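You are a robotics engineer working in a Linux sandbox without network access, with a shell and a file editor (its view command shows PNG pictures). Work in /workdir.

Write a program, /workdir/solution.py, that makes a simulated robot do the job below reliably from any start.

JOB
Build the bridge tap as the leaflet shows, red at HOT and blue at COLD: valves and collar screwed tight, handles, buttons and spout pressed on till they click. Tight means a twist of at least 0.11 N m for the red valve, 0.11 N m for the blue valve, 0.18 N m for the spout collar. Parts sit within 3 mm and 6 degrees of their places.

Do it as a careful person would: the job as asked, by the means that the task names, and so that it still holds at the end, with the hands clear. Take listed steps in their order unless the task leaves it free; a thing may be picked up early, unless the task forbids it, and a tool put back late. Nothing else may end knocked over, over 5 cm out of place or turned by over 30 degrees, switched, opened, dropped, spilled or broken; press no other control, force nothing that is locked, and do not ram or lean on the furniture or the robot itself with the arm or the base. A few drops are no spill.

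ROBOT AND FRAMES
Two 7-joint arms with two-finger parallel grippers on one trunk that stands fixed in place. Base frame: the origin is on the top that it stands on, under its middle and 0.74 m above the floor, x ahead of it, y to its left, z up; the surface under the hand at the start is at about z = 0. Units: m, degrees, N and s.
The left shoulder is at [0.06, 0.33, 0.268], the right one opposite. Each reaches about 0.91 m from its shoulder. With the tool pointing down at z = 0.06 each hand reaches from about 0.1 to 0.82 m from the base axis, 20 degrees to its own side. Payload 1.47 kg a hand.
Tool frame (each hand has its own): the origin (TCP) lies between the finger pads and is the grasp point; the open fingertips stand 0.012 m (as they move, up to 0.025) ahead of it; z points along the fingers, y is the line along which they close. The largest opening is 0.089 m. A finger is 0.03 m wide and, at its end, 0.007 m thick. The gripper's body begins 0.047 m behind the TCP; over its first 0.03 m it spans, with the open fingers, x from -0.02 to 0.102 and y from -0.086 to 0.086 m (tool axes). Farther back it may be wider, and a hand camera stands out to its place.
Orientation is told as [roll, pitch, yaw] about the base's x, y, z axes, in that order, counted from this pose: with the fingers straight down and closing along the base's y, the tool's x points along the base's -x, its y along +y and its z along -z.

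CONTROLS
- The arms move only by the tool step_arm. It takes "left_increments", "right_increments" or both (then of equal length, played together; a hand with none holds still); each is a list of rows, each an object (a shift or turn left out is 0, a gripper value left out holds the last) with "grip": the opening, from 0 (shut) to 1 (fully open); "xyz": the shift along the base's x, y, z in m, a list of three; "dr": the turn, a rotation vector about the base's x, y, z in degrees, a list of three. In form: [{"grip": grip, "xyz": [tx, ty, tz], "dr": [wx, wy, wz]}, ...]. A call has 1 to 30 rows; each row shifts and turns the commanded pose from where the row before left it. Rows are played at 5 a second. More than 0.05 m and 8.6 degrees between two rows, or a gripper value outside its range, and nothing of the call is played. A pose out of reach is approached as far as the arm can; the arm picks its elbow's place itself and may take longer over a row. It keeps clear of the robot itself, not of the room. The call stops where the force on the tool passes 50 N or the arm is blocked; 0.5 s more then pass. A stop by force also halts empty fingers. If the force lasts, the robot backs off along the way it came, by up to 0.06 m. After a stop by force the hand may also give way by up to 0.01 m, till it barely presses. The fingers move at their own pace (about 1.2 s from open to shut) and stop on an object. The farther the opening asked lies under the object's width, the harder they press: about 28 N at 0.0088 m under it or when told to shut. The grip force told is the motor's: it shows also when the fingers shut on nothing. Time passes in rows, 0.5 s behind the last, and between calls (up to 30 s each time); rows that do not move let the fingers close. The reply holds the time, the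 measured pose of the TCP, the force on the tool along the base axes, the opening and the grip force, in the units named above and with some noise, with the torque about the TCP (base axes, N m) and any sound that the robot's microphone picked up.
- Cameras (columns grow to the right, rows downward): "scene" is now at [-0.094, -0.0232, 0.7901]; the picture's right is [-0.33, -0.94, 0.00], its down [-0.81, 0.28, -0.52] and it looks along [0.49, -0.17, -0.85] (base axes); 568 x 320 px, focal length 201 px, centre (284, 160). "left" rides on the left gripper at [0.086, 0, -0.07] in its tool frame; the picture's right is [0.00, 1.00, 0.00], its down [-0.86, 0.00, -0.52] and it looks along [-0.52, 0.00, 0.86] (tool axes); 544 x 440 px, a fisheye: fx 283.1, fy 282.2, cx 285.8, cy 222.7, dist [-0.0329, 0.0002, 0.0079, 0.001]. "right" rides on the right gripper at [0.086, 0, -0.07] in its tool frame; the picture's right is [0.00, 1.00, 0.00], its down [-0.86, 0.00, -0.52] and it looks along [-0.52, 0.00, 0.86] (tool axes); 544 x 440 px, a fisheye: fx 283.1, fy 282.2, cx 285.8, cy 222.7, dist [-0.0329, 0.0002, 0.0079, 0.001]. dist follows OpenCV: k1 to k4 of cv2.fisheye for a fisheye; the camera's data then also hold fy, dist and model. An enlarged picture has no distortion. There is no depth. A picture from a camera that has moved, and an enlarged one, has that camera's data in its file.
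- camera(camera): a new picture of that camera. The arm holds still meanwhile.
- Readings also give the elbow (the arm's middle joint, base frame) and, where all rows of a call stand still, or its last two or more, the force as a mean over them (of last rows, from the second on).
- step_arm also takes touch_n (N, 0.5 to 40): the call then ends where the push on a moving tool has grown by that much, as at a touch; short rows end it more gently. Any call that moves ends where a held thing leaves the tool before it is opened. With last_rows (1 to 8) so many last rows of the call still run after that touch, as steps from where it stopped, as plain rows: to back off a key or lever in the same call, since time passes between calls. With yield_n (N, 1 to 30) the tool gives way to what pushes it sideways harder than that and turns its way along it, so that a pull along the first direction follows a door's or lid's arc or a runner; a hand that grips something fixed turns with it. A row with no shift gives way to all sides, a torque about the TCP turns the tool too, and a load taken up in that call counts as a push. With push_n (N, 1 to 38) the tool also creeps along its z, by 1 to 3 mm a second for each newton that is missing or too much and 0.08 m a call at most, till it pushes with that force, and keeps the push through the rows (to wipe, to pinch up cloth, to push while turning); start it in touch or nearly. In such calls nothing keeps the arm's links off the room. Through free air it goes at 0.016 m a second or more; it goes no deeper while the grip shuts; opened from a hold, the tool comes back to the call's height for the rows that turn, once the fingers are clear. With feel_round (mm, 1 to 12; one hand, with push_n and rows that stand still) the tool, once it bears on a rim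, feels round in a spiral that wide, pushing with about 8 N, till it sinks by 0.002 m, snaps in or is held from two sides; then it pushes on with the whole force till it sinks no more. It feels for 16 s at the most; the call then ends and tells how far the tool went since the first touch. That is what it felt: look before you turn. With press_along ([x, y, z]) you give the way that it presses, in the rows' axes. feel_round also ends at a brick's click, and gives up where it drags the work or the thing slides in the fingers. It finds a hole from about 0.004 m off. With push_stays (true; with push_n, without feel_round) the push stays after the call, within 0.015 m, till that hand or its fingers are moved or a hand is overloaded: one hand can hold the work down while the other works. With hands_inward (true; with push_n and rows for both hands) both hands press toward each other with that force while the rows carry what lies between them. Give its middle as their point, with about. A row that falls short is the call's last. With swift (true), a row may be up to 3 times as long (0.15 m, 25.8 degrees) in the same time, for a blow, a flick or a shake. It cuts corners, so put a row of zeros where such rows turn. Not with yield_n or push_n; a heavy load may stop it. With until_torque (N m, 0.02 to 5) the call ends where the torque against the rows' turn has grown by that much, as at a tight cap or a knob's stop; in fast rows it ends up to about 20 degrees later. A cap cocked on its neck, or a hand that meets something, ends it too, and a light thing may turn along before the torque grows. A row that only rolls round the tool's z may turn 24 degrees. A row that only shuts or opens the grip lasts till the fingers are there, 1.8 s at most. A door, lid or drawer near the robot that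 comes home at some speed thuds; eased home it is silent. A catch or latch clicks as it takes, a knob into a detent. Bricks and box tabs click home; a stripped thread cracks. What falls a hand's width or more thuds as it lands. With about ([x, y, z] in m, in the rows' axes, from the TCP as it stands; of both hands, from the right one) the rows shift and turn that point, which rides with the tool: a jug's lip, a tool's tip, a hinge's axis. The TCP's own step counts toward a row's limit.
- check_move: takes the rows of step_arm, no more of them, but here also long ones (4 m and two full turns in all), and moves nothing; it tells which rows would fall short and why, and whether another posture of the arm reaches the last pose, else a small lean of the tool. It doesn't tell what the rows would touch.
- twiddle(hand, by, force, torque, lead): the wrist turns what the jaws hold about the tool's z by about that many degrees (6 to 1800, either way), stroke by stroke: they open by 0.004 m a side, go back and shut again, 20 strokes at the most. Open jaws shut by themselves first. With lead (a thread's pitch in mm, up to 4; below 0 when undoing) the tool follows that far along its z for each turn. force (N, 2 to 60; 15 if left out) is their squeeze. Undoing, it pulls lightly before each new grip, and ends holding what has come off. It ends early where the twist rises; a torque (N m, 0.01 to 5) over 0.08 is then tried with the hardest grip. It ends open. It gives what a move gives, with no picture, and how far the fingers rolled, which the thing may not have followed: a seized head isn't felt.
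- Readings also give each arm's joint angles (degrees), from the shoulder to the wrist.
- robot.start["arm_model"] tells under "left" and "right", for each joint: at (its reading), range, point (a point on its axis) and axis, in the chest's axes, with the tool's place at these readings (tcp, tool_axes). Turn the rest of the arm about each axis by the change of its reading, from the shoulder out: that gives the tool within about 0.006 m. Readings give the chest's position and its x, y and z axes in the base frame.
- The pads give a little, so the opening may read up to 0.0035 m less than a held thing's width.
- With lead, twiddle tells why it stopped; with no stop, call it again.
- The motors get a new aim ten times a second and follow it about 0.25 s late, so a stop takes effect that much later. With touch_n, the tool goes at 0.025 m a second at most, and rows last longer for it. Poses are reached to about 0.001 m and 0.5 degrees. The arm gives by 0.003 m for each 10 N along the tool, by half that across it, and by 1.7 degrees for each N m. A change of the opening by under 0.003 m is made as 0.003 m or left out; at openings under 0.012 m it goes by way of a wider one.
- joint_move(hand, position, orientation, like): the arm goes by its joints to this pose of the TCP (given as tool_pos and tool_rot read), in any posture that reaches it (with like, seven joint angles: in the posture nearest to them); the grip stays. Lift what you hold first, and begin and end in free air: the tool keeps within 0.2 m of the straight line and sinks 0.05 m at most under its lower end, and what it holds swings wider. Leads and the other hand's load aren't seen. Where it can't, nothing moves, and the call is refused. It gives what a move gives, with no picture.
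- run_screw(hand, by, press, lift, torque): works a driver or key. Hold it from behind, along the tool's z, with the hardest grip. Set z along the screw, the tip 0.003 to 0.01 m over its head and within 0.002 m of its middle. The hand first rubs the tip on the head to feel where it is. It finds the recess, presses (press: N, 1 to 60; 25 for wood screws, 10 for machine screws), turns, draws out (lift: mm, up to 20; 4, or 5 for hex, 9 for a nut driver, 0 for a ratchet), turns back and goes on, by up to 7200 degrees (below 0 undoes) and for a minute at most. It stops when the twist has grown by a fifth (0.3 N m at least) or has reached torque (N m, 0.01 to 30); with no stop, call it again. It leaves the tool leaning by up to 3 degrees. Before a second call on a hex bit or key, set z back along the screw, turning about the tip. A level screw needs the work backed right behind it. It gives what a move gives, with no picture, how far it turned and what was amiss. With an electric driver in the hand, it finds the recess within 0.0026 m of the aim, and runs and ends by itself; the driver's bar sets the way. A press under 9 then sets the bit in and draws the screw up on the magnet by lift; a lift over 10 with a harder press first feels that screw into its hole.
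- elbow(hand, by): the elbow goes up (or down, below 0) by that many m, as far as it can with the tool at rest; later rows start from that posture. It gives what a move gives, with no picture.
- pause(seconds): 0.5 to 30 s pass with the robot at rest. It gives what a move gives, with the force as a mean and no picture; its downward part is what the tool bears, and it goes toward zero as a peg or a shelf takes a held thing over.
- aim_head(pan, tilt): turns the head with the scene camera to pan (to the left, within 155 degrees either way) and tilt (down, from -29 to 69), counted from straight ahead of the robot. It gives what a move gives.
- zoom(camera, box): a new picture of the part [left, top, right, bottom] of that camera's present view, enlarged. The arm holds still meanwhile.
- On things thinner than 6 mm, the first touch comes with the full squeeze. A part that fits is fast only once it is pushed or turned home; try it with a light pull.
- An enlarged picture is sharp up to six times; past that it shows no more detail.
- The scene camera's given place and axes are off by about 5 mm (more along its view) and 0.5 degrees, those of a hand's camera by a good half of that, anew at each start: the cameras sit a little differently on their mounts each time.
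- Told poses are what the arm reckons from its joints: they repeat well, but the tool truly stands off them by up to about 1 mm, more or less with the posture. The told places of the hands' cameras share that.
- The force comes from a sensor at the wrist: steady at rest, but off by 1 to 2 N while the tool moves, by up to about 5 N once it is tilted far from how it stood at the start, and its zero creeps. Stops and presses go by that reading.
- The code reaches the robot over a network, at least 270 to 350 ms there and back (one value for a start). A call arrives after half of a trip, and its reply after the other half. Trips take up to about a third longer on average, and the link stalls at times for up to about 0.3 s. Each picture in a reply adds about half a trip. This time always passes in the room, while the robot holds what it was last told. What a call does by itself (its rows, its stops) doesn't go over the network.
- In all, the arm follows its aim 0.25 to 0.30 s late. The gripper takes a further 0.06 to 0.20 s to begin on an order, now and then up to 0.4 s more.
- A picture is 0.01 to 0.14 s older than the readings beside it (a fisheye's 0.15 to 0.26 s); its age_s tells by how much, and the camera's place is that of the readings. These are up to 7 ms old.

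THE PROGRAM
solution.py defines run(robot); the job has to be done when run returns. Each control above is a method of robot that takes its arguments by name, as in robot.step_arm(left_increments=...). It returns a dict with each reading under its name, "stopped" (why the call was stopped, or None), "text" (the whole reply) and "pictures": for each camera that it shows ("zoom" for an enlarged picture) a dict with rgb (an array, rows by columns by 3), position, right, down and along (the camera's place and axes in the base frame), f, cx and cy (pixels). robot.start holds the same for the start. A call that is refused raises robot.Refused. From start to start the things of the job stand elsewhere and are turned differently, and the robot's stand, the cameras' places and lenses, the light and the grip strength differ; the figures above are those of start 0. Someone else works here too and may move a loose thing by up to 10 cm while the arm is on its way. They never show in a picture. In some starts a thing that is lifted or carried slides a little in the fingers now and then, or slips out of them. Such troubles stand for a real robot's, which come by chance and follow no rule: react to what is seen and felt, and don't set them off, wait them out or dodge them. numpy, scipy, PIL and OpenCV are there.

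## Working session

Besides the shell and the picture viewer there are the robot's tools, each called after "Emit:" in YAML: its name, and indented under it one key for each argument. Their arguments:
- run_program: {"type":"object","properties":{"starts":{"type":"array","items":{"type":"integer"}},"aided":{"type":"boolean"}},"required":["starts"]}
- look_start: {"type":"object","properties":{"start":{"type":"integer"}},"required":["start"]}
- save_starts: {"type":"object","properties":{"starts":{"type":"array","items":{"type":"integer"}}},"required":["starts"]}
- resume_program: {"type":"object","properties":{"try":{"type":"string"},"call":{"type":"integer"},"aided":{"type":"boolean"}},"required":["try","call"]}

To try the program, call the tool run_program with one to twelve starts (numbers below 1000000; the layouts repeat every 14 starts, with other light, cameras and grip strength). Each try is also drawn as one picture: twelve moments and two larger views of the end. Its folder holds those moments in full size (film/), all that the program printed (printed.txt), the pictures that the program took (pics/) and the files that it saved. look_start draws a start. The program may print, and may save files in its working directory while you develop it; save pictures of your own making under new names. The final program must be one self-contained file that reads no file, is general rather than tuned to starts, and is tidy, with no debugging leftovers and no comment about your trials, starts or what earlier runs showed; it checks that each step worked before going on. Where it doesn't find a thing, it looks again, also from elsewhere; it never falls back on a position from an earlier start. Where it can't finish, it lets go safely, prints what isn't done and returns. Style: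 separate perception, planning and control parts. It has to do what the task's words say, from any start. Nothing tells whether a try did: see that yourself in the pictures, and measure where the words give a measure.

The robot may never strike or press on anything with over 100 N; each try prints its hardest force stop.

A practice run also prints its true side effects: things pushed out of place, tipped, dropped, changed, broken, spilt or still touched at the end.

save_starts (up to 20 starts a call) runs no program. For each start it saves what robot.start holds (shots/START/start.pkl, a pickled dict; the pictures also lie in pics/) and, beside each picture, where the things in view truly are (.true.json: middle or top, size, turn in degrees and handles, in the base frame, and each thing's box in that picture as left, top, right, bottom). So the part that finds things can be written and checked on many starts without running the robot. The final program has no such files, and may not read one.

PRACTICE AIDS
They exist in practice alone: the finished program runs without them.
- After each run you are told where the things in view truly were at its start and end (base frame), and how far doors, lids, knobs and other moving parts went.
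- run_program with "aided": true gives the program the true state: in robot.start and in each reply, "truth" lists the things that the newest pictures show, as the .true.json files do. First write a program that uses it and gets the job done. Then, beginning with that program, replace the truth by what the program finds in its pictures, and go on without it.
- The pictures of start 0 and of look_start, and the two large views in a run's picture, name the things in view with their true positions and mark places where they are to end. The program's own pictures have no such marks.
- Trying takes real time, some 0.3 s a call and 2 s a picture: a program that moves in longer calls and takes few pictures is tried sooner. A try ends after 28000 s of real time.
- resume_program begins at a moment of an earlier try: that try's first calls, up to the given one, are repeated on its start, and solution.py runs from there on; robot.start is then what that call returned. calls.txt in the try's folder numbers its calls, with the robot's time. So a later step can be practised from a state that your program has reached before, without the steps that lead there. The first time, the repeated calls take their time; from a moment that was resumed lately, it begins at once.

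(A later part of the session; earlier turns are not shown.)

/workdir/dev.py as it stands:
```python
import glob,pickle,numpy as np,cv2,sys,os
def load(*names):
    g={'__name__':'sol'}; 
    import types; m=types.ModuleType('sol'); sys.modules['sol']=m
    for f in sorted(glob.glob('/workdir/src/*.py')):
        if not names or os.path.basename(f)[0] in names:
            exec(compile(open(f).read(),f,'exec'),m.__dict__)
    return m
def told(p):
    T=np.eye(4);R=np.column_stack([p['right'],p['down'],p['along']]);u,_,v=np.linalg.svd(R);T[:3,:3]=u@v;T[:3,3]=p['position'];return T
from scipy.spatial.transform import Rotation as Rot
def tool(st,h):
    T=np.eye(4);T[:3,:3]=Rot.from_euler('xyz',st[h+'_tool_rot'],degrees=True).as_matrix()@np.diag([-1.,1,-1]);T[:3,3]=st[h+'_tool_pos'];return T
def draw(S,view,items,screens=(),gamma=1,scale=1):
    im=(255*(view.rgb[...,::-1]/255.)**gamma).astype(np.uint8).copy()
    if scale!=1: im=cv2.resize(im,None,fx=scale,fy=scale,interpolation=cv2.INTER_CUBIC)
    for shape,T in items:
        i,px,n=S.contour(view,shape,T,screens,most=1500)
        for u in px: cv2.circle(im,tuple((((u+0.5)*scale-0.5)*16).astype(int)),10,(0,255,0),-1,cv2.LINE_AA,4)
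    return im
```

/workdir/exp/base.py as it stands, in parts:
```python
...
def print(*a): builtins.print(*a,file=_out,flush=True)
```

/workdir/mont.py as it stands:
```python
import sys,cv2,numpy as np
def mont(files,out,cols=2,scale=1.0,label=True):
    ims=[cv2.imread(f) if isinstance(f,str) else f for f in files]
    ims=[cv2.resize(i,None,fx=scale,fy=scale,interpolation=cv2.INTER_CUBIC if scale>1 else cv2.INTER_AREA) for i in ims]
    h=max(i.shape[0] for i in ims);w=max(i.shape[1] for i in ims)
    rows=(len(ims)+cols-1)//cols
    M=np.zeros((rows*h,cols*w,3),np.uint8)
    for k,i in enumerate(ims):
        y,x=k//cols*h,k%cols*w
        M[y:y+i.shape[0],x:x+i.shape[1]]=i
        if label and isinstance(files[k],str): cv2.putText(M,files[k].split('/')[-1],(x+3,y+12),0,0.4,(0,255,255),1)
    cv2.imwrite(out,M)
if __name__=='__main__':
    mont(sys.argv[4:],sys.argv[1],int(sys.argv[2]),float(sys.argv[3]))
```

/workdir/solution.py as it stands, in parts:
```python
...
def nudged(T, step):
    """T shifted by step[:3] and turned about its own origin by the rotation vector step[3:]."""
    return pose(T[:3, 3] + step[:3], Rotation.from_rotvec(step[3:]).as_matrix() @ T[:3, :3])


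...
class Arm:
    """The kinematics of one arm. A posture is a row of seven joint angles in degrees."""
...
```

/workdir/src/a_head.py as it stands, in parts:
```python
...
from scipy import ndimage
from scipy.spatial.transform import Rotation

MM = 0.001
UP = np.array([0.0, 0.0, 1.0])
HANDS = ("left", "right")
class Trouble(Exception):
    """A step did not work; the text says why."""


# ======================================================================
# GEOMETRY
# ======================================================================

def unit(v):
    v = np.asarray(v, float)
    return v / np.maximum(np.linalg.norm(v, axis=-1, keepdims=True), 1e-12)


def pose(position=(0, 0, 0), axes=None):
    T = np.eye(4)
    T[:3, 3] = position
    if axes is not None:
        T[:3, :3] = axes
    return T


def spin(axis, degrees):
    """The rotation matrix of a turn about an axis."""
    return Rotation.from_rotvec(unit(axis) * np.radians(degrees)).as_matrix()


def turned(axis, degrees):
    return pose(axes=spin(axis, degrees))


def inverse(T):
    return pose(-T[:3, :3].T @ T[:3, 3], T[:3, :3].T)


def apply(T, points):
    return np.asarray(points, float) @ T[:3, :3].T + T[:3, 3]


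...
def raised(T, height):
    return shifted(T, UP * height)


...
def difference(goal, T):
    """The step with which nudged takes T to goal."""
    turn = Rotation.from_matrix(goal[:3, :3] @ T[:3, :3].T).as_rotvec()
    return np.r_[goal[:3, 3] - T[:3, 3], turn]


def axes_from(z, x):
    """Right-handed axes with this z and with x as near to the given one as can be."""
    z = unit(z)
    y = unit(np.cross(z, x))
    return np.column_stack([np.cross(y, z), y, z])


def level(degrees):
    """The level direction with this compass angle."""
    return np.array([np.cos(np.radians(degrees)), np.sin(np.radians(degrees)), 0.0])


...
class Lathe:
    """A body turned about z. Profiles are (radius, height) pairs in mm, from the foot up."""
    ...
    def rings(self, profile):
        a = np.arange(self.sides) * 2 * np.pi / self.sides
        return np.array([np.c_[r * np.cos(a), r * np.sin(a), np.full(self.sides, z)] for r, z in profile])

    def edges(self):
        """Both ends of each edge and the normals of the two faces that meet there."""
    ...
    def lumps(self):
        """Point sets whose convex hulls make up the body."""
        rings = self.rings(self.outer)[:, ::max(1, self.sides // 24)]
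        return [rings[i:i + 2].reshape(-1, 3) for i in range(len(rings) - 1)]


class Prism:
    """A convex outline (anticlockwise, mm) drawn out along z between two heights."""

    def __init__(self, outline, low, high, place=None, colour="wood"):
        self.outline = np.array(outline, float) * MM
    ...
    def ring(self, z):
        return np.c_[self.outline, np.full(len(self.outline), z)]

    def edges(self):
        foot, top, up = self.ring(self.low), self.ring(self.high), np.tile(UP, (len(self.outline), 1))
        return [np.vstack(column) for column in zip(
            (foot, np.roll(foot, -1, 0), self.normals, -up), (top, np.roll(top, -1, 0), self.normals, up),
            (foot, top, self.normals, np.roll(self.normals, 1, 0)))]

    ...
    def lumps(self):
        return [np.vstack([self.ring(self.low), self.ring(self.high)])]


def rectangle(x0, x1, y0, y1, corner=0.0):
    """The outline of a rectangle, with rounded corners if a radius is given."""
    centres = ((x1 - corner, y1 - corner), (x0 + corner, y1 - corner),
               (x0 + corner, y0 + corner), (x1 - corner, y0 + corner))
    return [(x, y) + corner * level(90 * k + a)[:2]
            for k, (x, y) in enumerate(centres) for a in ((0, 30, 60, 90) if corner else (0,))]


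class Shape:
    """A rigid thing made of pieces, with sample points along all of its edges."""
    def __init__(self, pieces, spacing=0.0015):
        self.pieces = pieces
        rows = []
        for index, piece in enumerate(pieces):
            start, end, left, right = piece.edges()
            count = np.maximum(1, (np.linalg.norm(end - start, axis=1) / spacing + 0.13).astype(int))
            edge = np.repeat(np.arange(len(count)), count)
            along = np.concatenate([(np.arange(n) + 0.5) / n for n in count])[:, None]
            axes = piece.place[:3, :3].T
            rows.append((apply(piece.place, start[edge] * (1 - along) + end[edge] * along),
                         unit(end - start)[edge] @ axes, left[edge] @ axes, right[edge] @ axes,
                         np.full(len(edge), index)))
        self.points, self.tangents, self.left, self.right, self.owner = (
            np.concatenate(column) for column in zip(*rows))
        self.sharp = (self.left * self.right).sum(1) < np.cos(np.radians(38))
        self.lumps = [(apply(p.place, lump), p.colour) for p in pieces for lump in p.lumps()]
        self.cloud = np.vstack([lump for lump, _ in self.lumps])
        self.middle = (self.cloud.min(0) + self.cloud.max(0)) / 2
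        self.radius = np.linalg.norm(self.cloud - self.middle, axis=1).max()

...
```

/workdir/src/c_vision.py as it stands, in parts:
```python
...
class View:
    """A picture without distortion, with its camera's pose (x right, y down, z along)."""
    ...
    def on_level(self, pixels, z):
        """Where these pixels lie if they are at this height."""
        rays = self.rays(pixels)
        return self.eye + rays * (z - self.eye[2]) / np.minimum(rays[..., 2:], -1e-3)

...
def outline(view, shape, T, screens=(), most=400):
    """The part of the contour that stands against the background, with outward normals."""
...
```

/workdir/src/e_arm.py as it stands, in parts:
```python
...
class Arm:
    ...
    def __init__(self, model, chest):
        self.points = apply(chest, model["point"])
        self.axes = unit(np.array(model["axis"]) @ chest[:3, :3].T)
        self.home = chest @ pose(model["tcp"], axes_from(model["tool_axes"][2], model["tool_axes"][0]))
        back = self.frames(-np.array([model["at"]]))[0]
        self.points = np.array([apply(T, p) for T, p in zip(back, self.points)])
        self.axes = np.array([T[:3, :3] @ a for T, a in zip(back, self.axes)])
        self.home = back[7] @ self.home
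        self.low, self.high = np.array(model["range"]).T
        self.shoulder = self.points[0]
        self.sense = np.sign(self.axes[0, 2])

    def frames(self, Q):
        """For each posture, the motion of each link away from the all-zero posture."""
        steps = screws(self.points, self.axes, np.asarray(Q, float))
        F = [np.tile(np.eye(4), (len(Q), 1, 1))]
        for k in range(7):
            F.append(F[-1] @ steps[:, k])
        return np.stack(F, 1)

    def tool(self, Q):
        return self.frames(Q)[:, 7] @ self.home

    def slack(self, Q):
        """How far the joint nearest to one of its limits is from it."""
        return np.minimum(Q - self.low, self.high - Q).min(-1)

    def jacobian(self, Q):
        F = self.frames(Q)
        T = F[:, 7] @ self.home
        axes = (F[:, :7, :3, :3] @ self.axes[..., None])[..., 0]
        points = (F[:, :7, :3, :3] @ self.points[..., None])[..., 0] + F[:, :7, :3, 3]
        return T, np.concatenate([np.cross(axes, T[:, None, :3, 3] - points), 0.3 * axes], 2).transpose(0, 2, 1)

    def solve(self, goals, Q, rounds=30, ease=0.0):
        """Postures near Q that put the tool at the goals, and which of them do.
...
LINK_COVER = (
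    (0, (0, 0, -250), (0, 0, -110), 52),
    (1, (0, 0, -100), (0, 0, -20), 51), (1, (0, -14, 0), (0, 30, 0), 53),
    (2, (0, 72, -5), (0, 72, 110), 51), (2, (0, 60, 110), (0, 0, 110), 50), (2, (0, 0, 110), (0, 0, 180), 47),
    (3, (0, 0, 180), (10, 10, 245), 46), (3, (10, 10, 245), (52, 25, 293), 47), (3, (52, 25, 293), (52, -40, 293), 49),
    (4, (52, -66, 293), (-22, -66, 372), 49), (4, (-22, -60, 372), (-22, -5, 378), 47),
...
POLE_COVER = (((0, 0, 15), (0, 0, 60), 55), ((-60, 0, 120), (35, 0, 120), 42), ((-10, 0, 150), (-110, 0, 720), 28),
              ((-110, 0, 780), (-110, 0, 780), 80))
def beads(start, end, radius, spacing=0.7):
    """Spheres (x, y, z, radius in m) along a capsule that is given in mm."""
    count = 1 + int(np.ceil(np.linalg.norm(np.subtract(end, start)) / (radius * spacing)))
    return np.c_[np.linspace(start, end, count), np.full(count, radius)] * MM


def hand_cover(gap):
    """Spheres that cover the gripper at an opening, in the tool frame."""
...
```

```bash
cd /workdir && python3 - <<'E'
s=open('src/a_head.py').read()
s=s.replace('''        return [rings[i:i + 2].reshape(-1, 3) for i in range(len(rings) - 1)]
''','''        return [rings[i:i + 2].reshape(-1, 3) for i in range(len(rings) - 1)]

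    def block(self):
        """The pose, half sizes and corner radius of a rounded box around the body."""
        low, high = self.outer[[0, -1], 1]
        return self.place @ pose(UP * (low + high) / 2), (0, 0, (high - low) / 2), self.outer[:, 0].max()
''')
s=s.replace('''        return [np.vstack([self.ring(self.low), self.ring(self.high)])]
''','''        return [np.vstack([self.ring(self.low), self.ring(self.high)])]

    def block(self):
        low, high = np.r_[self.outline.min(0), self.low], np.r_[self.outline.max(0), self.high]
        return self.place @ pose((low + high) / 2), (high - low) / 2, 0.0
''')
s=s.replace('''        self.cloud = np.vstack''','''        self.blocks = [piece.block() for piece in pieces]
        self.cloud = np.vstack''')
open('src/a_head.py','w').write(s)
E
cat > src/b_parts.py <<'E'
def fingertip(gap):
    """How far the fingertips stand ahead of the TCP at an opening."""
    return float(np.sqrt(0.055 ** 2 - (gap / 2 - 0.009) ** 2) - 0.0302)


def valve_shape(colour):
    return Shape([Lathe([(7.6, 0), (8.9, 1.4), (8.9, 20)], colour=colour),
                  Lathe([(13.88, 20), (13.88, 30.3)], sides=6, colour="brass"),
                  Lathe([(9.4, 30.3), (9.4, 42)], colour=colour),
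                  Lathe([(4, 42), (4, 65), (3, 66)], sides=24, colour="brass")])


def handle_shape():
    ball = [(5.65 * np.cos(a), 24.2 + 5.65 * np.sin(a)) for a in np.radians([-35, -10, 10, 30, 50, 70, 89])]
    arms = [Lathe([(3.6, 9), (3.6, 20)] + ball, sides=24,
                  place=turned(UP, 90 * k) @ pose((0, 0, 0.012), spin((0, 1, 0), 90))) for k in range(4)]
    return Shape([Lathe([(10, 0), (10, 22)], [(0, 0), (0, 16), (6.3, 16), (6.3, 20.75), (7.6, 22)])] + arms)


def button_shape(colour):
    return Shape([Lathe([(5.5, 0), (5.5, 5.6)], colour=colour),
                  Lathe([(9.5, 5.6), (9.5, 13.6), (8.2, 15.5)], colour=colour)])


def shroud_shape():
    shoulder = [(8.7 + 8.5 * np.cos(a), 20 + 11 * np.sin(a)) for a in np.radians([0, 22, 45, 68, 90])]
    return Shape([Lathe([(18.5, 0), (18.5, 1.5), (17.5, 2.5)] + shoulder, [(4.5, 0), (4.5, 31)])])


def bush_shape():
    return Shape([Lathe([(12.6, 0), (12.6, 15.5), (15, 15.5), (15, 25)], [(9.3, 0), (9.3, 23.8), (10.5, 25)],
                        colour="white")])


def collar_shape():
    return Shape([Lathe([(20.9, 0), (20.9, 25.3)], [(16.5, 0), (16.5, 19.5), (9.55, 19.5), (9.55, 23.6), (11.2, 25.3)])])


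def tube(points, radius):
    """A bent pipe along points given in mm."""
    points = np.array(points, float)
    return [Lathe([(radius, 0), (radius, np.linalg.norm(b - a))], sides=24,
                  place=pose(a * MM, axes_from(b - a, (0, 1, 0)))) for a, b in zip(points, points[1:])]


def spout_shape():
    bow = [(50 - 50 * np.cos(a), 0, 110 + 50 * np.sin(a)) for a in np.radians(np.arange(0, 181, 15))]
    return Shape(tube([(0, 0, 0)] + bow + [(100, 0, 80)], 12))


def tap_shape():
    pieces = [Prism(rectangle(-50, 50, -145, 145), 0, 29.5),
              Lathe([(19, 83.7), (19, 117.4)], [(0, 83.7), (0, 100), (13, 100), (13, 117.4)]),
              Lathe([(16, 117.4), (16, 129.6)], [(13, 117.4), (13, 128.7), (14.4, 129.6)], colour="brass")]
    for side in (-1, 1):
        foot = pose((0, side * 0.09, 0))
        pieces += [Lathe([(26, 29.5), (26, 31.5), (12.8, 40.5), (12.8, 83.5)], place=foot),
                   Lathe([(20, 83.5), (20, 115)], [(0, 83.5), (0, 92), (9.55, 92), (9.55, 113.25), (11.15, 115)],
                         place=foot),
                   Lathe([(10, 18), (10, 72)], sides=24, place=pose((0, 0, 0.094), spin((1, 0, 0), 90 * side)))]
    return Shape(pieces, 0.002)


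def leaflet_shape():
    front = pose((-0.0965, 0, 0), spin((0, 1, 0), 26.8))
    return Shape([Prism(rectangle(0, 4, -210, 210), 0, 297, front, "white"),
                  Prism(rectangle(37, 97, -210, 210), 0, 265, colour="white")], 0.005)


@dataclass(eq=False)
class Kind:
    """A sort of thing: its shape and how it is gripped."""
    name: str
    shape: Shape
    width: float = 0.0
    grip_height: float = 0.0
    grip_depth: float = 0.0
    folds: int = 0


@dataclass(eq=False)
class Thing:
    kind: Kind
    place: np.ndarray

    @property
    def middle(self):
        return apply(self.place, self.kind.shape.middle)


TAP = Kind("tap", tap_shape())
LEAFLET = Kind("leaflet", leaflet_shape())
VALVE_BLOCK = Kind("valve block", Shape([Prism(rectangle(-55, 55, -25, 25), 0, 20)], 0.003))
SPOUT_BLOCK = Kind("spout block", Shape([Prism(rectangle(-60, 60, -35, 35), 0, 40)], 0.003))
RED_VALVE = Kind("red valve", valve_shape("red"), 0.0278)
BLUE_VALVE = Kind("blue valve", valve_shape("blue"), 0.0278)
SHROUD = Kind("valve shroud", shroud_shape(), 0.035)
HANDLE = Kind("cross handle", handle_shape(), 0.0445)
RED_BUTTON = Kind("red index button", button_shape("red"), 0.019)
BLUE_BUTTON = Kind("blue index button", button_shape("blue"), 0.019)
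BUSH = Kind("nylon bush", bush_shape(), 0.03)
COLLAR = Kind("spout collar", collar_shape(), 0.0418)
SPOUT = Kind("swan neck spout", spout_shape(), 0.024)


E
cat > src/f_plan.py <<'E'
class Obstacles:
    """Rounded boxes to keep clear of."""

    def __init__(self, blocks):
        places, halves, corners = (np.array(column) for column in zip(*blocks))
        self.centres, self.axes, self.halves, self.corners = places[:, :3, 3], places[:, :3, :3], halves, corners
        self.radii = np.linalg.norm(halves, axis=1) + corners

    def clearance(self, spheres, far=0.04):
        """How far each sphere is from the nearest box; far at the most."""
        flat = spheres.reshape(-1, 4)
        i, k = np.nonzero(cdist(flat[:, :3], self.centres) < flat[:, 3:] + self.radii + far)
        q = np.abs(np.einsum("ni,nij->nj", flat[i, :3] - self.centres[k], self.axes[k])) - self.halves[k]
        side = np.hypot(*np.maximum(q[:, :2], 0).T) + np.minimum(q[:, :2].max(1), 0) - self.corners[k]
        gap = np.hypot(np.maximum(side, 0), np.maximum(q[:, 2], 0)) + np.minimum(np.maximum(side, q[:, 2]), 0)
        least = np.full(len(flat), far)
        np.minimum.at(least, i, gap - flat[i, 3])
        return least.reshape(spheres.shape[:-1])


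class Table:
    """The table top: x runs towards the wall behind it."""

    def __init__(self, place, depth, width):
        self.place, self.half = place, np.array([depth, width]) / 2

    def inside(self, points):
        """How far points are within the table's edges."""
        return (self.half - np.abs(apply(inverse(self.place), points)[..., :2])).min(-1)

    def blocks(self):
        """The top itself, the wall behind it and whatever stands at its ends."""
        x, y = self.half
        return [(self.place @ pose(centre), half, 0.0) for centre, half in (
            ((0, 0, -0.5), (2, 2, 0.5)), ((x + 0.48, 0, 1), (0.5, 2, 1)),
            ((0, y + 0.52, 0), (2, 0.5, 0.25)), ((0, -y - 0.52, 0), (2, 0.5, 0.25)))]


def blocks_of(things):
    return [(thing.place @ place, half, corner) for thing in things for place, half, corner in thing.kind.shape.blocks]


def cover_of(shape, place):
    """Spheres around a shape that stands at this pose."""
    spheres = []
    for T, half, corner in shape.blocks:
        radius, length = np.hypot(*half[:2]) + corner, max(half[2] - corner / 2, 0)
        ends = apply(place @ T, [UP * length, -UP * length]) / MM
        spheres.append(beads(*ends, 1.12 * radius / MM, spacing=1.5))
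    return np.vstack(spheres)


class Space:
    """The free space of one arm while the other stands still. Clearances are net of safety margins."""

    def __init__(self, arm, other, blocks, gap, load=None):
        self.arm, self.obstacles, self.other = arm, Obstacles(blocks), np.vstack([POLE, other])
        self.hand = hand_cover(gap) if load is None else np.vstack([hand_cover(gap), load])
        self.hand_margin = np.where(self.hand[:, 2] > -0.035, 0.001, 0.004)
        self.link = np.r_[arm.link, np.full(len(self.hand), 7)]
        self.cover = np.vstack([arm.cover, np.c_[apply(arm.home, self.hand[:, :3]), self.hand[:, 3]]])
        self.margin = np.r_[np.full(len(arm.link), 0.01), self.hand_margin]
        self.bulky = (self.cover[:, 3] > 0.009) | (np.arange(len(self.link)) % 4 == 0)

    def hand_clearance(self, tools):
        """The clearance of the gripper alone at these tool poses."""
        spheres = np.tile(self.hand, (len(tools), 1, 1))
        spheres[..., :3] = self.hand[:, :3] @ tools[:, :3, :3].transpose(0, 2, 1) + tools[:, None, :3, 3]
        fixed = np.vstack([POLE, self.arm.cover[self.arm.link == 0]])
        return np.minimum((self.obstacles.clearance(spheres) - self.hand_margin).min(1),
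                          between(spheres, fixed) - 0.005)

    def clearance(self, Q):
        spheres = place_cover(self.arm.frames(Q), self.cover, self.link)
        moving = self.link >= 2
        least = (self.obstacles.clearance(spheres[:, moving]) - self.margin[moving]).min(1)
        least = np.minimum(least, between(spheres[:, moving & self.bulky], self.other) - 0.008)
        for outer, inner in ((7, (0, 1, 2, 3, 4)), (6, (0, 1, 2)), (5, (0, 1)), (4, (0,))):
            a, b = spheres[:, (self.link == outer) & self.bulky], spheres[:, np.isin(self.link, inner)]
            least = np.minimum(least, between(a, b) - 0.005)
        return least

    def passable(self, a, b, need):
        """Whether the joints can go straight from one posture to another."""
        count = 2 + int(np.abs(b - a) @ JOINT_SWEEP / 0.02)
        return all((self.clearance(np.linspace(a, b, count)[k::3]) >= need).all() for k in range(min(3, count)))

    def route(self, start, goal, rng):
        """Postures from start to goal between which the joints can go straight, or None."""
        need = min(0.015, self.clearance(np.array([start, goal])).min() - 0.002)
        tools = self.arm.tool(np.array([start, goal]))
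        for height in (0.0, 0.2, 0.3, 0.4):
            lifted = np.array([raised(T, max(0.0, height - T[2, 3])) for T in tools])
            via, reached = self.arm.solve(lifted, [start, goal])
            way = [start, via[0], via[1], goal]
            if reached.all() and self.arm.slack(via).min() > 2 and all(
                    self.passable(a, b, need) for a, b in zip(way, way[1:])):
                return self.shortened(way, need)
        return self.explore(start, goal, need, rng)

    def explore(self, start, goal, need, rng):
        """Grows a tree of postures from either end till the two meet."""
        low = np.maximum(np.minimum(start, goal) - 50, self.arm.low + 5)
        high = np.minimum(np.maximum(start, goal) + 50, self.arm.high - 5)
        trees = ([[start]], [[goal]])
        for turn in range(240):
            mine, theirs = trees[turn % 2], trees[1 - turn % 2]
            aim = rng.uniform(low, high)
            way = min(mine, key=lambda w: np.abs(w[-1] - aim) @ JOINT_SWEEP)
            step = way[-1] + (aim - way[-1]) * rng.uniform(0.15, 0.8)
            if not self.passable(way[-1], step, need):
                continue
            mine.append(way + [step])
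            for back in sorted(theirs, key=lambda w: np.abs(w[-1] - step) @ JOINT_SWEEP)[:2]:
                if self.passable(step, back[-1], need):
                    whole = mine[-1] + back[::-1]
                    return self.shortened(whole[::-1] if turn % 2 else whole, need)
        return None

    def shortened(self, way, need):
        short, at = [way[0]], 0
        while at < len(way) - 1:
            at = next(k for k in range(len(way) - 1, at, -1) if k == at + 1 or self.passable(way[at], way[k], need))
            short.append(way[at])
        return short

    def postures(self, chains, now):
        """For chains of tool poses (n x m x 4 x 4), the best posture to begin each with, and its cost."""
        chains = np.asarray(chains)
        costs, best = np.full(len(chains), np.inf), np.zeros((len(chains), 7))
        roomy = self.hand_clearance(chains.reshape(-1, 4, 4)).reshape(len(chains), -1).min(1) > 0
        near = np.linalg.norm(chains[:, :, :3, 3] - 0.25 * chains[:, :, :3, 2] - self.arm.shoulder, axis=2).max(1) < 0.76
        live = np.flatnonzero(roomy & near)
        if len(live) == 0:
            return best, costs
        seeds = [np.vstack([now, self.arm.seeds(chains[i, 0])]) for i in live]
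        owner = np.repeat(live, len(seeds[0]))
        first, good = self.arm.solve(chains[owner, 0], np.vstack(seeds), rounds=24, ease=0.3)
        Q, cost = first, np.abs(first - now) @ JOINT_SWEEP * 0.25
        for k in range(chains.shape[1]):
            if k:
                before = Q
                Q, good = self.arm.solve(chains[owner, k], Q, rounds=8)
                good &= np.abs(Q - before)[:, :6].max(1) < 35
            good &= self.arm.slack(Q) > 6
            first, Q, cost, owner = first[good], Q[good], cost[good], owner[good]
            if len(Q) == 0:
                return best, costs
            cost += self.arm.strain(Q) / chains.shape[1]
            room = self.clearance(Q)
            cost += np.where(room > 0, 20 * np.maximum(0.015 - room, 0), np.inf) / chains.shape[1]
            first, Q, cost, owner = (a[room > 0] for a in (first, Q, cost, owner))
            if len(Q) == 0:
                return best, costs
        order = np.argsort(-cost)
        best[owner[order]], costs[owner[order]] = first[order], cost[order]
        return best, costs


E
python3 - <<'E'
s=open('/workdir/src/e_arm.py').read()
s=s.replace('''        self.sense = np.sign(self.axes[0, 2])
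''','''        self.sense = np.sign(self.axes[0, 2])
        mirror = (1, -np.sign(self.shoulder[1]), 1)
        links = [(link, beads(np.multiply(a, mirror), np.multiply(b, mirror), r)) for link, a, b, r in LINK_COVER]
        self.link = np.concatenate([np.full(len(spheres), link) for link, spheres in links])
        self.cover = np.vstack([spheres for _, spheres in links]) + np.r_[self.shoulder, 0]
''')
s=s.replace('''    def jacobian(self, Q):''','''    def strain(self, Q):
        """A measure of how awkward postures are: near a limit or a dead point, or far from elbow-up."""
        ease = np.linalg.svd(self.jacobian(Q)[1], compute_uv=False)[:, -1]
        return (np.maximum(1 - self.slack(Q) / 30, 0) ** 2 * 2 + np.maximum(1 - ease / 0.08, 0) ** 2 * 4
                + (Q[:, 2] / 120) ** 2 + (Q[:, 4] / 240) ** 2)

    def spheres(self, posture, gap):
        """The cover of the whole arm and its gripper."""
        F, hand = self.frames([posture]), hand_cover(gap)
        hand = hand[(hand[:, 3] > 0.009) | (np.arange(len(hand)) % 4 == 0)]
        return np.vstack([place_cover(F, self.cover, self.link)[0],
                          np.c_[apply(F[0, 7] @ self.home, hand[:, :3]), hand[:, 3]]])

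    def jacobian(self, Q):''')
s+='''def place_cover(frames, cover, link):
    """The spheres of a cover (n x m x 4) for n sets of link motions."""
    spheres = np.tile(cover, (len(frames), 1, 1))
    for k in np.unique(link):
        F = frames[:, k]
        spheres[:, link == k, :3] = cover[link == k, :3] @ F[:, :3, :3].transpose(0, 2, 1) + F[:, None, :3, 3]
    return spheres


def between(a, b):
    """For each set of spheres in a, the least distance to the spheres b (one set, or one for each)."""
    p, q = a[..., :3], np.swapaxes(b[..., :3], -1, -2)
    squares = (p ** 2).sum(-1)[..., None] + (q ** 2).sum(-2)[..., None, :] - 2 * p @ q
    return (np.sqrt(np.abs(squares)) - a[..., 3:] - b[..., None, :, 3]).min((-1, -2))


POLE = np.vstack([beads(*capsule, spacing=1.0) for capsule in POLE_COVER])

# Roughly how far the arm's end moves for each degree of each joint.
JOINT_SWEEP = np.radians([0.55, 0.55, 0.45, 0.5, 0.25, 0.28, 0.1])


'''
open('/workdir/src/e_arm.py','w').write(s)
s=open('/workdir/src/a_head.py').read()
s=s.replace('from scipy.spatial.transform','from scipy.spatial.distance import cdist\nfrom scipy.spatial.transform')
open('/workdir/src/a_head.py','w').write(s)
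E
python3 - <<'E'
from dev import *
S=load('a','b','c','e','f')
# table rectangle from green in start pictures
exec(open('exp/base.py').read().split('class X')[0])
for s in (0,1,2,3,6,7,8,10):
    d=pickle.load(open(f'shots/{s}/start.pkl','rb'))
    p=d['pictures']['scene']; v=S.View(p,told(p)); rgb=cv2.GaussianBlur(p['rgb'].astype(np.float32),(0,0),1)+10
    m=(np.log(rgb[...,1]/rgb[...,0])>0.03)&(np.log(rgb[...,1]/rgb[...,2])>0.0)&(rgb.mean(2)<200)
    m=cv2.morphologyEx(m.astype(np.uint8),cv2.MORPH_OPEN,np.ones((5,5)))
    n,l,st,_=cv2.connectedComponentsWithStats(m); m=l==1+st[1:,4].argmax()
    P=v.on_level(np.argwhere(m)[:,::-1],0)[:,:2].astype(np.float32)
    print(s,[np.round(x,3) for x in cv2.minAreaRect(P)])
E
```

```text
0 [array([ 0.415, -0.207]), array([0.842, 1.392]), np.float64(45.054)]
1 [array([ 0.331, -0.056]), array([0.836, 1.401]), np.float64(0.219)]
2 [array([ 0.015, -0.523]), array([0.839, 0.204]), np.float64(89.738)]
3 [array([ 0.414, -0.214]), array([0.826, 1.377]), np.float64(44.778)]
6 [array([0.397, 0.466]), array([0.741, 0.419]), np.float64(33.113)]
7 [array([ 0.324, -0.259]), array([1.398, 0.833]), np.float64(89.289)]
8 [array([ 0.005, -0.096]), array([0.114, 0.127]), np.float64(80.499)]
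10 [array([ 0.331, -0.032]), array([1.411, 0.84 ]), np.float64(89.196)]
```

```bash
cd /workdir && cat > src/h_control.py <<'E'
# ======================================================================
# CONTROL
# ======================================================================

TOOL_DOWN = np.diag([-1.0, 1.0, -1.0])
FULL_GAP = 0.0888
MOUNT = pose((0.086, 0, -0.07), axes_from((-0.5172, 0, 0.8559), (0, 1, 0)))


class Link:
    """The line to the robot; it keeps the newest readings."""

    def __init__(self, robot):
        self.robot, self.readings = robot, dict(robot.start)

    def call(self, name, **arguments):
        try:
            reply = getattr(self.robot, name)(**arguments)
        except self.robot.Refused as refusal:
            raise Refusal(f"{name} was refused: {refusal}") from None
        self.readings.update(reply)
        return reply


class Hand:
    """One arm with its gripper and its camera."""

    def __init__(self, link, side):
        self.link, self.side = link, side
        start = link.robot.start
        self.arm = Arm(start["arm_model"][side], pose(start["chest position"], np.transpose(start["chest axes"])))
        self.lens = start["pictures"][side]
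        self.mount = MOUNT

    def reading(self, name):
        return np.array(self.link.readings[f"{self.side}_{name}"], float)

    @property
    def tool(self):
        turn = Rotation.from_euler("xyz", self.reading("tool_rot"), degrees=True)
        return pose(self.reading("tool_pos"), turn.as_matrix() @ TOOL_DOWN)

    @property
    def joints(self):
        return self.reading("joint angles")

    @property
    def gap(self):
        return float(self.reading("finger_gap"))

    @property
    def force(self):
        return self.reading("contact_force")

    def play(self, rows, **options):
        return self.link.call("step_arm", **{f"{self.side}_increments": rows}, **options)

    def rows_to(self, goal, stride):
        step = difference(goal, self.tool)
        turn = np.degrees(step[3:])
        count = int(np.clip(np.ceil(max(np.linalg.norm(step[:3]) / stride, np.linalg.norm(turn) / 8)), 1, 28))
        return [{"xyz": (step[:3] / count).tolist(), "dr": (turn / count).tolist()}] * count

    def glide(self, goal, stride=0.02, **options):
        """Moves the tool straight to a pose."""
        return self.play(self.rows_to(goal, stride), **options)

    def grip(self, gap):
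        return self.play([{"grip": float(np.clip(gap / FULL_GAP, 0, 1))}])

    def swing(self, posture, goal=None):
        """Goes by the joints to a posture; goal is the tool's exact pose there."""
        goal = self.arm.tool([posture])[0] if goal is None else goal
        turn = Rotation.from_matrix(goal[:3, :3] @ TOOL_DOWN).as_euler("xyz", degrees=True)
        return self.link.call("joint_move", hand=self.side, position=goal[:3, 3].tolist(),
                              orientation=turn.tolist(), like=[float(q) for q in posture])

    def follow(self, route, goal=None):
        """Follows a route in hops so short that the joints go straight."""
        hops = []
        for a, b in zip(route, route[1:]):
            count = int(np.ceil(np.abs(b - a) @ JOINT_SWEEP / 0.9 + 1e-6))
            hops += list(np.linspace(a, b, count + 1)[1:])
        for index, posture in enumerate(hops):
            reply = self.swing(posture, goal if index == len(hops) - 1 else None)
            if reply["stopped"]:
                raise Trouble(f"the {self.side} arm was stopped: {reply['stopped']}")

    def pixel_of(self, point):
        """Where a point is in the fisheye picture."""
        x, y, z = apply(inverse(self.tool @ self.mount), point)
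        off = np.arctan2(np.hypot(x, y), z)
        bent = off * (1 + sum(k * off ** (2 * n + 2) for n, k in enumerate(self.lens["dist"])))
        return np.array([self.lens["cx"], self.lens["cy"]]) + self.lens["f"] * bent * unit([x, y])

    def look(self, point, radius):
        """An enlarged view of what is within a radius of a point."""
        camera, size = self.tool @ self.mount, np.array(self.lens["rgb"].shape[1::-1])
        half = np.clip(self.lens["f"] * np.arctan(radius / np.linalg.norm(point - camera[:3, 3])), 40, 170)
        centre = np.clip(self.pixel_of(point), half, size - half)
        box = [int(v) for v in np.r_[centre - half, centre + half]]
        return View(self.link.call("zoom", camera=self.side, box=box)["pictures"]["zoom"], camera)


E
python3 - <<'E'
s=open('/workdir/src/a_head.py').read()
s=s.replace('''    """A step did not work; the text says why."""
''','''    """A step did not work; the text says why."""


class Refusal(Trouble):
    """The robot would not do a move."""
''')
open('/workdir/src/a_head.py','w').write(s)
E
cat > exp/lab.py <<'E'
import builtins,pickle,time
_out=open('out.txt','w')
def print(*a): builtins.print(*a,file=_out,flush=True)
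np.set_printoptions(precision=4,suppress=True,linewidth=200)
KINDS={k.name:k for k in (TAP,LEAFLET,VALVE_BLOCK,SPOUT_BLOCK,RED_VALVE,BLUE_VALVE,SHROUD,HANDLE,RED_BUTTON,BLUE_BUTTON,BUSH,COLLAR,SPOUT)}
def from_truth(name,c,yaw,tilt=0):
    k=KINDS[name]; R=spin(UP,yaw)
    if 'valve' in name and k in (RED_VALVE,BLUE_VALVE):
        if tilt>45: R=R@spin((1,0,0),90)
        return Thing(k,pose(np.array(c)-R[:,2]*0.033,R))
    if k is SPOUT:
        R=spin(UP,yaw-90); return Thing(k,pose(np.array([c[0],c[1],0.008])-R[:,0]*0.05,R))
    if k is SPOUT_BLOCK: R=spin(UP,yaw-90)
    if k is LEAFLET: R=spin(UP,yaw+90)
    return Thing(k,pose([c[0],c[1],0],R))
START1=[('blue index button',(0.291,0.095,0.008),-177),('blue valve',(0.115,0.192,0.012),-179,90),('cross handle',(0.226,0.371,0.011),-83),('cross handle',(0.379,0.111,0.011),74),
 ('leaflet',(0.573,0.011,0.133),-81),('nylon bush',(0.535,-0.325,0.013),41),('red index button',(0.299,0.042,0.008),-1),('red valve',(0.113,0.092,0.012),-107,90),('spout block',(0.231,-0.453,0.02),-35),
 ('spout collar',(0.305,-0.199,0.013),147),('swan neck spout',(0.219,-0.471,0.092),-35),('valve block',(0.2,0.2,0.01),-90),('valve shroud',(0.108,-0.185,0.016),39),('valve shroud',(0.371,-0.097,0.016),42)]
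class Lab:
    def __init__(s,robot,arm_start=None):
        s.link=Link(robot); s.log=[]
        if 'arm_model' not in robot.start or 'left' not in robot.start.get('pictures',{}):
            st=pickle.load(open('/workdir/shots/1/start.pkl','rb')); 
            for k in ('arm_model','chest position','chest axes','pictures'): robot.start[k]=st[k]
        s.H={h:Hand(s.link,h) for h in HANDS}; s.rng=np.random.default_rng(0)
        s.table=Table(pose((0.33,-0.05,0)),0.84,1.4); s.tap=Thing(TAP,pose((0.23,-0.05,0)))
        s.things=[s.tap]+[from_truth(*t) for t in START1]
    def get(s,kind,i=0): return [t for t in s.things if t.kind is kind][i]
    def space(s,h,gap=None,without=(),load=None):
        o=s.H['left' if h.side=='right' else 'right']
        return Space(h.arm,o.arm.spheres(o.joints,o.gap),s.table.blocks()+blocks_of([t for t in s.things if t not in without]),h.gap if gap is None else gap,load)
    def show(s,h,tag='',r=None):
        R=s.link.readings; T=h.tool
        print(tag,h.side[0],'t',R['t'],T[:3,3],R[h.side+'_tool_rot'],'F',h.force,'M',h.reading('moment'),'gap',h.gap,R[h.side+'_grasp_force'],'q',h.joints,'STOP' if R['stopped'] else '',R['stopped'] or '')
        if r is not None:
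            print('    ',{k:v for k,v in r.items() if not k.startswith(('left_','right_','chest','head')) and k not in('text','pictures','t','stopped','truth')}, '|', r['text'].split('\nt:')[0][:400] if not r['text'].startswith('t:') else '')
    def travel(s,h,q,goal=None,**k):
        t=time.time(); route=s.space(h,**k).route(h.joints,q,s.rng); print('route',None if route is None else len(route),'%.1f s'%(time.time()-t))
        h.follow(route,goal); s.show(h,'travel'); print('   posture err',np.round(h.joints-q,1))
    def go(s,h,chains,**k):
        t=time.time(); Q,c=s.space(h,**k).postures(chains,h.joints); i=c.argmin(); print('go: feasible',np.isfinite(c).sum(),'of',len(c),'best',i,c[i],'%.1f s'%(time.time()-t))
        assert np.isfinite(c[i]); s.travel(h,Q[i],chains[i][0],**{a:b for a,b in k.items() if a!='without' or k.get('load') is not None}); return chains[i]
    def park(s,h):
        sg=np.sign(h.arm.shoulder[1]); s.go(h,[[pose(h.arm.shoulder*[1,1,0]+level(sg*70)*0.3+UP*0.4,spin(UP,sg*70)@TOOL_DOWN)]])
    def shot(s,h,tag,P,rad):
        v=h.look(np.array(P,float),rad); s.log.append(dict(tag=tag,hand=h.side,rgb=v.rgb,f=v.f,cx=v.centre[0]+.5,cy=v.centre[1]+.5,tool=h.tool,gap=h.gap)); s.save(); return v
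    def scene(s,tag,P,half=24):
        p=s.link.call('camera',camera='scene')['pictures']['scene'] if not hasattr(s,'sc') else s.sc; s.sc=p
        d=np.array(P)-p['position']; u=np.array([p['cx'],p['cy']])+p['f']*np.array([d@p['right'],d@p['down']])/(d@p['along'])
        s.link.call('zoom',camera='scene',box=[int(u[0]-half*2),int(u[1]-half*1.1),int(u[0]+half*2),int(u[1]+half*1.1)])
    def save(s): pickle.dump(s.log,open('log.pkl','wb'))
    def watch(s,h,P,dist=0.2,els=(25,),pref=None):
        ch=[]
        for el in els:
            for az in range(0,360,20):
                a=-(level(az)*np.cos(np.radians(el))+UP*np.sin(np.radians(el)))
                ch.append([pose(np.array(P)-a*dist,axes_from(a,np.cross(UP,a)))@inverse(MOUNT)])
        return s.go(h,np.array(ch))
def grasp(tip_height,gap,az=0,tilt=0,x=0.0):
    """tool pose in the part frame: from the top, fingertips at this height"""
    return turned(UP,az)@pose(UP*tip_height,TOOL_DOWN@spin((0,1,0),tilt))@pose((x,0,-fingertip(gap)))
E
cat > exp/e5.py <<'E'
def valve_grasp(lean,s,depth=0.009):
    # valve frame: z axis; approach along -y (from +y), camera to the spindle side
    z=np.array([0,-np.cos(np.radians(lean)),-np.sin(np.radians(lean))])
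    return pose((0,0,s),axes_from(z,UP))@pose((0,0,depth-fingertip(0.027)))
def put_valve(L,h,kind,side):
    v=L.get(kind); G=valve_grasp(10,0.034,0.006)
    g=v.place@G; h.grip(0.05)
    L.go(h,np.array([[raised(g,0.05),g]]),without=[v])
    L.shot(h,'pre',v.middle,0.045)
    L.show(h,'down',h.glide(g,0.015,touch_n=10))
    L.show(h,'grip',h.grip(0.0))
    L.shot(h,'held',v.middle,0.045)
    L.show(h,'lift',h.glide(raised(g,0.06)))
    L.shot(h,'lifted',apply(h.tool,(0,0,0.01)),0.045)
    L.things.remove(v); load=cover_of(kind.shape,inverse(G))
    seat=L.tap.place@pose((0,side*0.09,0.115))
    ch=L.go(h,np.array([[raised(seat@turned(UP,a)@G,0.03),raised(seat@turned(UP,a)@G,0.005)] for a in range(0,360,15)]),load=load)
    L.shot(h,'above',apply(h.tool,(-0.02,0,0.01)),0.05)
    L.show(h,'near',h.glide(raised(ch[1],-0.002)))
    L.shot(h,'near',apply(h.tool,(-0.02,0,0.01)),0.05)
    L.show(h,'in',h.glide(raised(ch[1],-0.005-0.012),0.002,touch_n=4))
    L.shot(h,'in',apply(h.tool,(-0.02,0,0.01)),0.05)
    L.show(h,'open',h.grip(0.05))
    L.shot(h,'open',apply(h.tool,(-0.02,0,0.01)),0.05)
    L.show(h,'back',h.glide(h.tool@pose((0,0,-0.05))))
    L.shot(h,'back',seat[:3,3]+UP*0.02,0.05)
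    v.place=raised(seat,-0.012); L.things.append(v)
def run(robot):
    L=Lab(robot); l,r=L.H['left'],L.H['right']
    L.park(r)
    put_valve(L,l,RED_VALVE,1)
E
cat > mk.sh <<'E'
#!/bin/bash
cat /workdir/src/*.py /workdir/exp/lab.py "$@" > /workdir/solution.py
E
chmod +x mk.sh; ./mk.sh exp/e5.py
```

```text
(no output)
```

Emit:
run_program:
  starts: [1]
  aided: true

```text
start 1: the program crashed; ended at 6 s after 3 calls; force stops 0; side effects: none; picture: runs/008_start1/film.png
truly, at the start (base frame, m): valve shroud middle [0.108, -0.185, 0.016], turned 39.0 degrees; valve shroud middle [0.371, -0.097, 0.016], turned 42.0 degrees; nylon bush middle [0.535, -0.325, 0.013], turned 41.0 degrees; red valve middle [0.113, 0.092, 0.012], turned -107.0 degrees; cross handle middle [0.226, 0.371, 0.011], turned -83.0 degrees; red index button middle [0.299, 0.042, 0.008], turned -1.0 degrees; blue valve middle [0.115, 0.192, 0.012], turned -179.0 degrees; cross handle middle [0.379, 0.111, 0.011], turned 74.0 degrees; blue index button middle [0.291, 0.095, 0.008], turned -177.0 degrees; spout collar middle [0.305, -0.199, 0.013], turned 147.0 degrees; swan neck spout middle [0.219, -0.471, 0.092], turned -35.0 degrees; leaflet middle [0.573, 0.011, 0.133], turned -81.0 degrees; spout block middle [0.231, -0.453, 0.02], turned -35.0 degrees; valve block middle [0.2, 0.2, 0.01], turned -90.0 degrees
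truly, at the end (base frame, m): valve shroud middle [0.108, -0.185, 0.016], turned 39.0 degrees; valve shroud middle [0.371, -0.097, 0.016], turned 42.0 degrees; nylon bush middle [0.535, -0.325, 0.013], turned 41.0 degrees; red valve middle [0.113, 0.092, 0.012], turned -107.0 degrees; cross handle middle [0.226, 0.371, 0.011], turned -83.0 degrees; red index button middle [0.299, 0.042, 0.008], turned -1.0 degrees; blue valve middle [0.115, 0.192, 0.012], turned -179.0 degrees; cross handle middle [0.379, 0.111, 0.011], turned 74.0 degrees; blue index button middle [0.291, 0.095, 0.008], turned -177.0 degrees; spout collar middle [0.305, -0.199, 0.013], turned 147.0 degrees; swan neck spout middle [0.219, -0.471, 0.092], turned -35.0 degrees; leaflet middle [0.573, 0.011, 0.133], turned -81.0 degrees; valve block middle [0.2, 0.2, 0.01], turned -90.0 degrees; spout block middle [0.231, -0.453, 0.02], turned -35.0 degrees
Traceback (most recent call last):
  File "solution.py", line 983, in run
    put_valve(L,l,RED_VALVE,1)
    ~~~~~~~~~^^^^^^^^^^^^^^^^^
  File "solution.py", line 960, in put_valve
    L.go(h,np.array([[raised(g,0.05),g]]),without=[v])
    ~~~~^^^^^^^^^^^^^^^^^^^^^^^^^^^^^^^^^^^^^^^^^^^^^^
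  File "solution.py", line 933, in go
    assert np.isfinite(c[i]); s.travel(h,Q[i],chains[i][0],**{a:b for a,b in k.items() if a!='without' or k.get('load') is not None}); return chains[i]
           ~~~~~~~~~~~^^^^^^
AssertionError
```

```bash
cd /workdir && cat runs/008_start1/out.txt; cat > mock.py <<'E'
"""kinematic mock of the robot for planner checks"""
import pickle,numpy as np,sys,types,os
from scipy.spatial.transform import Rotation as Rot
R0=np.diag([-1.,1,-1])
class Mock:
    class Refused(Exception): pass
    def __init__(s,S,n=1):
        s.S=S; s.start=pickle.load(open(f'/workdir/shots/{n}/start.pkl','rb')); s.st={k:v for k,v in s.start.items()}
        ch=S.pose(s.start['chest position'],np.array(s.start['chest axes']).T)
        s.A={h:S.Arm(s.start['arm_model'][h],ch) for h in S.HANDS}
    def set(s,h,q,T):
        s.st[h+'_joint angles']=list(q); s.st[h+'_tool_pos']=T[:3,3].tolist(); s.st[h+'_tool_rot']=Rot.from_matrix(T[:3,:3]@R0).as_euler('xyz',degrees=True).tolist()
        return dict(s.st)
    def joint_move(s,hand,position,orientation,like):
        return s.set(hand,like,s.S.pose(position,Rot.from_euler('xyz',orientation,degrees=True).as_matrix()@R0))
    def step_arm(s,left_increments=None,right_increments=None,**k):
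        for h,rows in (('left',left_increments),('right',right_increments)):
            for r in rows or []:
                T=s.S.pose(s.st[h+'_tool_pos'],Rot.from_euler('xyz',s.st[h+'_tool_rot'],degrees=True).as_matrix()@R0)
                T=s.S.nudged(T,np.r_[r.get('xyz',[0,0,0]),np.radians(r.get('dr',[0,0,0]))])
                q,ok=s.A[h].solve(T,[s.st[h+'_joint angles']]); s.set(h,q[0],T)
                if 'grip' in r: s.st[h+'_finger_gap']=max(r['grip']*0.0888,0.025)
        return dict(s.st)
    def zoom(s,**k): return {'pictures':{'zoom':s.start['pictures']['scene']},'text':'t:','stopped':None}
    def camera(s,camera): return {'pictures':{camera:s.start['pictures'][camera]},'text':'t:','stopped':None}
    def __getattr__(s,n): return lambda **k: dict(s.st)
if __name__=='__main__':
    os.makedirs('/tmp/mock',exist_ok=True); os.chdir('/tmp/mock')
    S=types.ModuleType('sol'); sys.modules['sol']=S; exec(compile(open('/workdir/solution.py').read(),'/workdir/solution.py','exec'),S.__dict__)
    try: S.run(Mock(S,int(sys.argv[1]) if len(sys.argv)>1 else 1))
    finally: print(open('out.txt').read()[-3000:])
E
cat > /tmp/t.py <<'E'
import sys,os,types; sys.path.insert(0,'/workdir'); from mock import *
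os.makedirs('/tmp/mock',exist_ok=True); os.chdir('/tmp/mock')
S=types.ModuleType('sol'); sys.modules['sol']=S; exec(open('/workdir/solution.py').read(),S.__dict__)
L=S.Lab(Mock(S)); h=L.H['left']; L.park(L.H['right']); v=L.get(S.RED_VALVE); g=v.place@S.valve_grasp(10,0.034,0.006); print(g,v.place)
sp=L.space(h,0.05,[v]); print(sp.hand_clearance(np.array([g,S.raised(g,.05)])))
Q,ok=h.arm.solve(g,h.arm.seeds(g),ease=.3); print(np.c_[Q,ok,sp.clearance(Q),h.arm.strain(Q)].round(3))
E
python3 /tmp/t.py
```

```text
go: feasible 1 of 1 best 0 0.3733547266645185 0.0 s
route 2 0.1 s
travel r t 3.8 [ 0.1624 -0.6117  0.4002] [0.1, -0.1, -69.9] F [ 0.1 -0.4 -0.3] M [ 0.07  0.01 -0.01] gap 0.0888 0.1 q [  23.7  -65.   -38.7  113.1  -40.3  118.9 -127.5]  
   posture err [-7.7  5.1 -1.3  1.1  3.5 -5.6 -5.9]
go: feasible 0 of 1 best 0 inf 0.0 s
[[-0.9418  0.2924  0.1661  0.109 ]
 [ 0.2879  0.9563 -0.0508  0.0932]
 [-0.1736  0.     -0.9848  0.0303]
 [ 0.      0.      0.      1.    ]] [[-0.2924  0.     -0.9563  0.1446]
 [-0.9563 -0.      0.2924  0.0824]
 [ 0.      1.      0.      0.012 ]
 [ 0.      0.      0.      1.    ]]
[ 0.0048 -0.0004]
[[  72.649  -19.471    9.722  177.711  -18.983   18.167  -97.188    1.       0.003    1.847]
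 [  41.747  -27.914   61.78   175.947   41.425   22.107 -135.414    1.       0.002    1.865]
 [ 103.435  -20.15   -30.478  175.087  -49.038   24.756  -77.606    1.       0.003    1.436]
 [  82.725    6.292   13.908  150.629  151.201  -24.116  105.978    1.      -0.011    1.219]
 [  77.449    6.403   19.624  150.842  149.716  -24.353  107.741    1.      -0.011    1.221]
 [  71.775  -19.56    11.064  177.774  -17.661   18.051  -98.022    1.       0.003    1.859]
 [ 106.317  -20.635  -33.878  174.838  -51.051   25.635  -76.259    1.       0.003    1.416]
 [  97.9      6.291   -2.585  150.062  155.522  -23.522  100.811    1.      -0.012    1.341]
 [ 138.453  -40.468  -70.937  171.629  -75.106   47.95   -61.175    1.       0.003    1.464]
 [ 118.628    7.129  -25.577  149.311  162.617  -22.807   92.233    1.      -0.021    1.965]
 [ 116.027    6.957  -22.638  149.407  161.576  -22.894   93.497    1.      -0.02     1.845]
 [  63.087  -20.777   25.356  178.175   -2.237   17.348 -107.655    1.       0.003    1.946]
 [  49.844  -24.054   48.53   177.337   25.361   18.873 -124.954    1.       0.003    1.933]
 [  29.285  -46.337   81.48   172.459   68.573   38.787 -153.249    1.      -0.004    1.672]
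 [  68.924  -19.892   15.564  177.959  -13.055   17.72  -100.915    1.       0.003    1.894]
 [  31.409   13.212   70.696  154.381  129.881  -29.806  130.384    1.      -0.011    1.678]
 [ -20.937  -19.958   99.051  150.437 -152.421  -23.946   37.423    1.       0.003    1.73 ]
 [  73.285  -19.41     8.758  177.663  -19.918   18.255  -96.597    1.       0.003    1.838]]
```

```bash
cd /workdir && cat >> /tmp/t.py <<'E'
T=S.raised(g,.05); B=np.c_[S.apply(T,sp.hand[:,:3]),sp.hand[:,3]]
c=sp.obstacles.clearance(B); print(c.min(),B[c.argmin()]); d=S.cdist(B[:,:3],S.POLE[:,:3])-B[:,3:]-S.POLE[:,3]; i,j=np.unravel_index(d.argmin(),d.shape); print(d.min(),B[i],S.POLE[j])
E
python3 /tmp/t.py | tail -2; python3 - <<'E'
import pickle,cv2
from mont import mont
L=pickle.load(open('runs/006_start1/log.pkl','rb'))
mont([L[i]['pic']['rgb'][...,::-1].copy() for i in (19,25)],'m.png',2,1.2)
E
```

```text
0.04 [0.012  0.1229 0.1427 0.023 ]
0.00456414323477624 [0.081  0.0357 0.1367 0.014 ] [0.035 0.    0.12  0.042]
```

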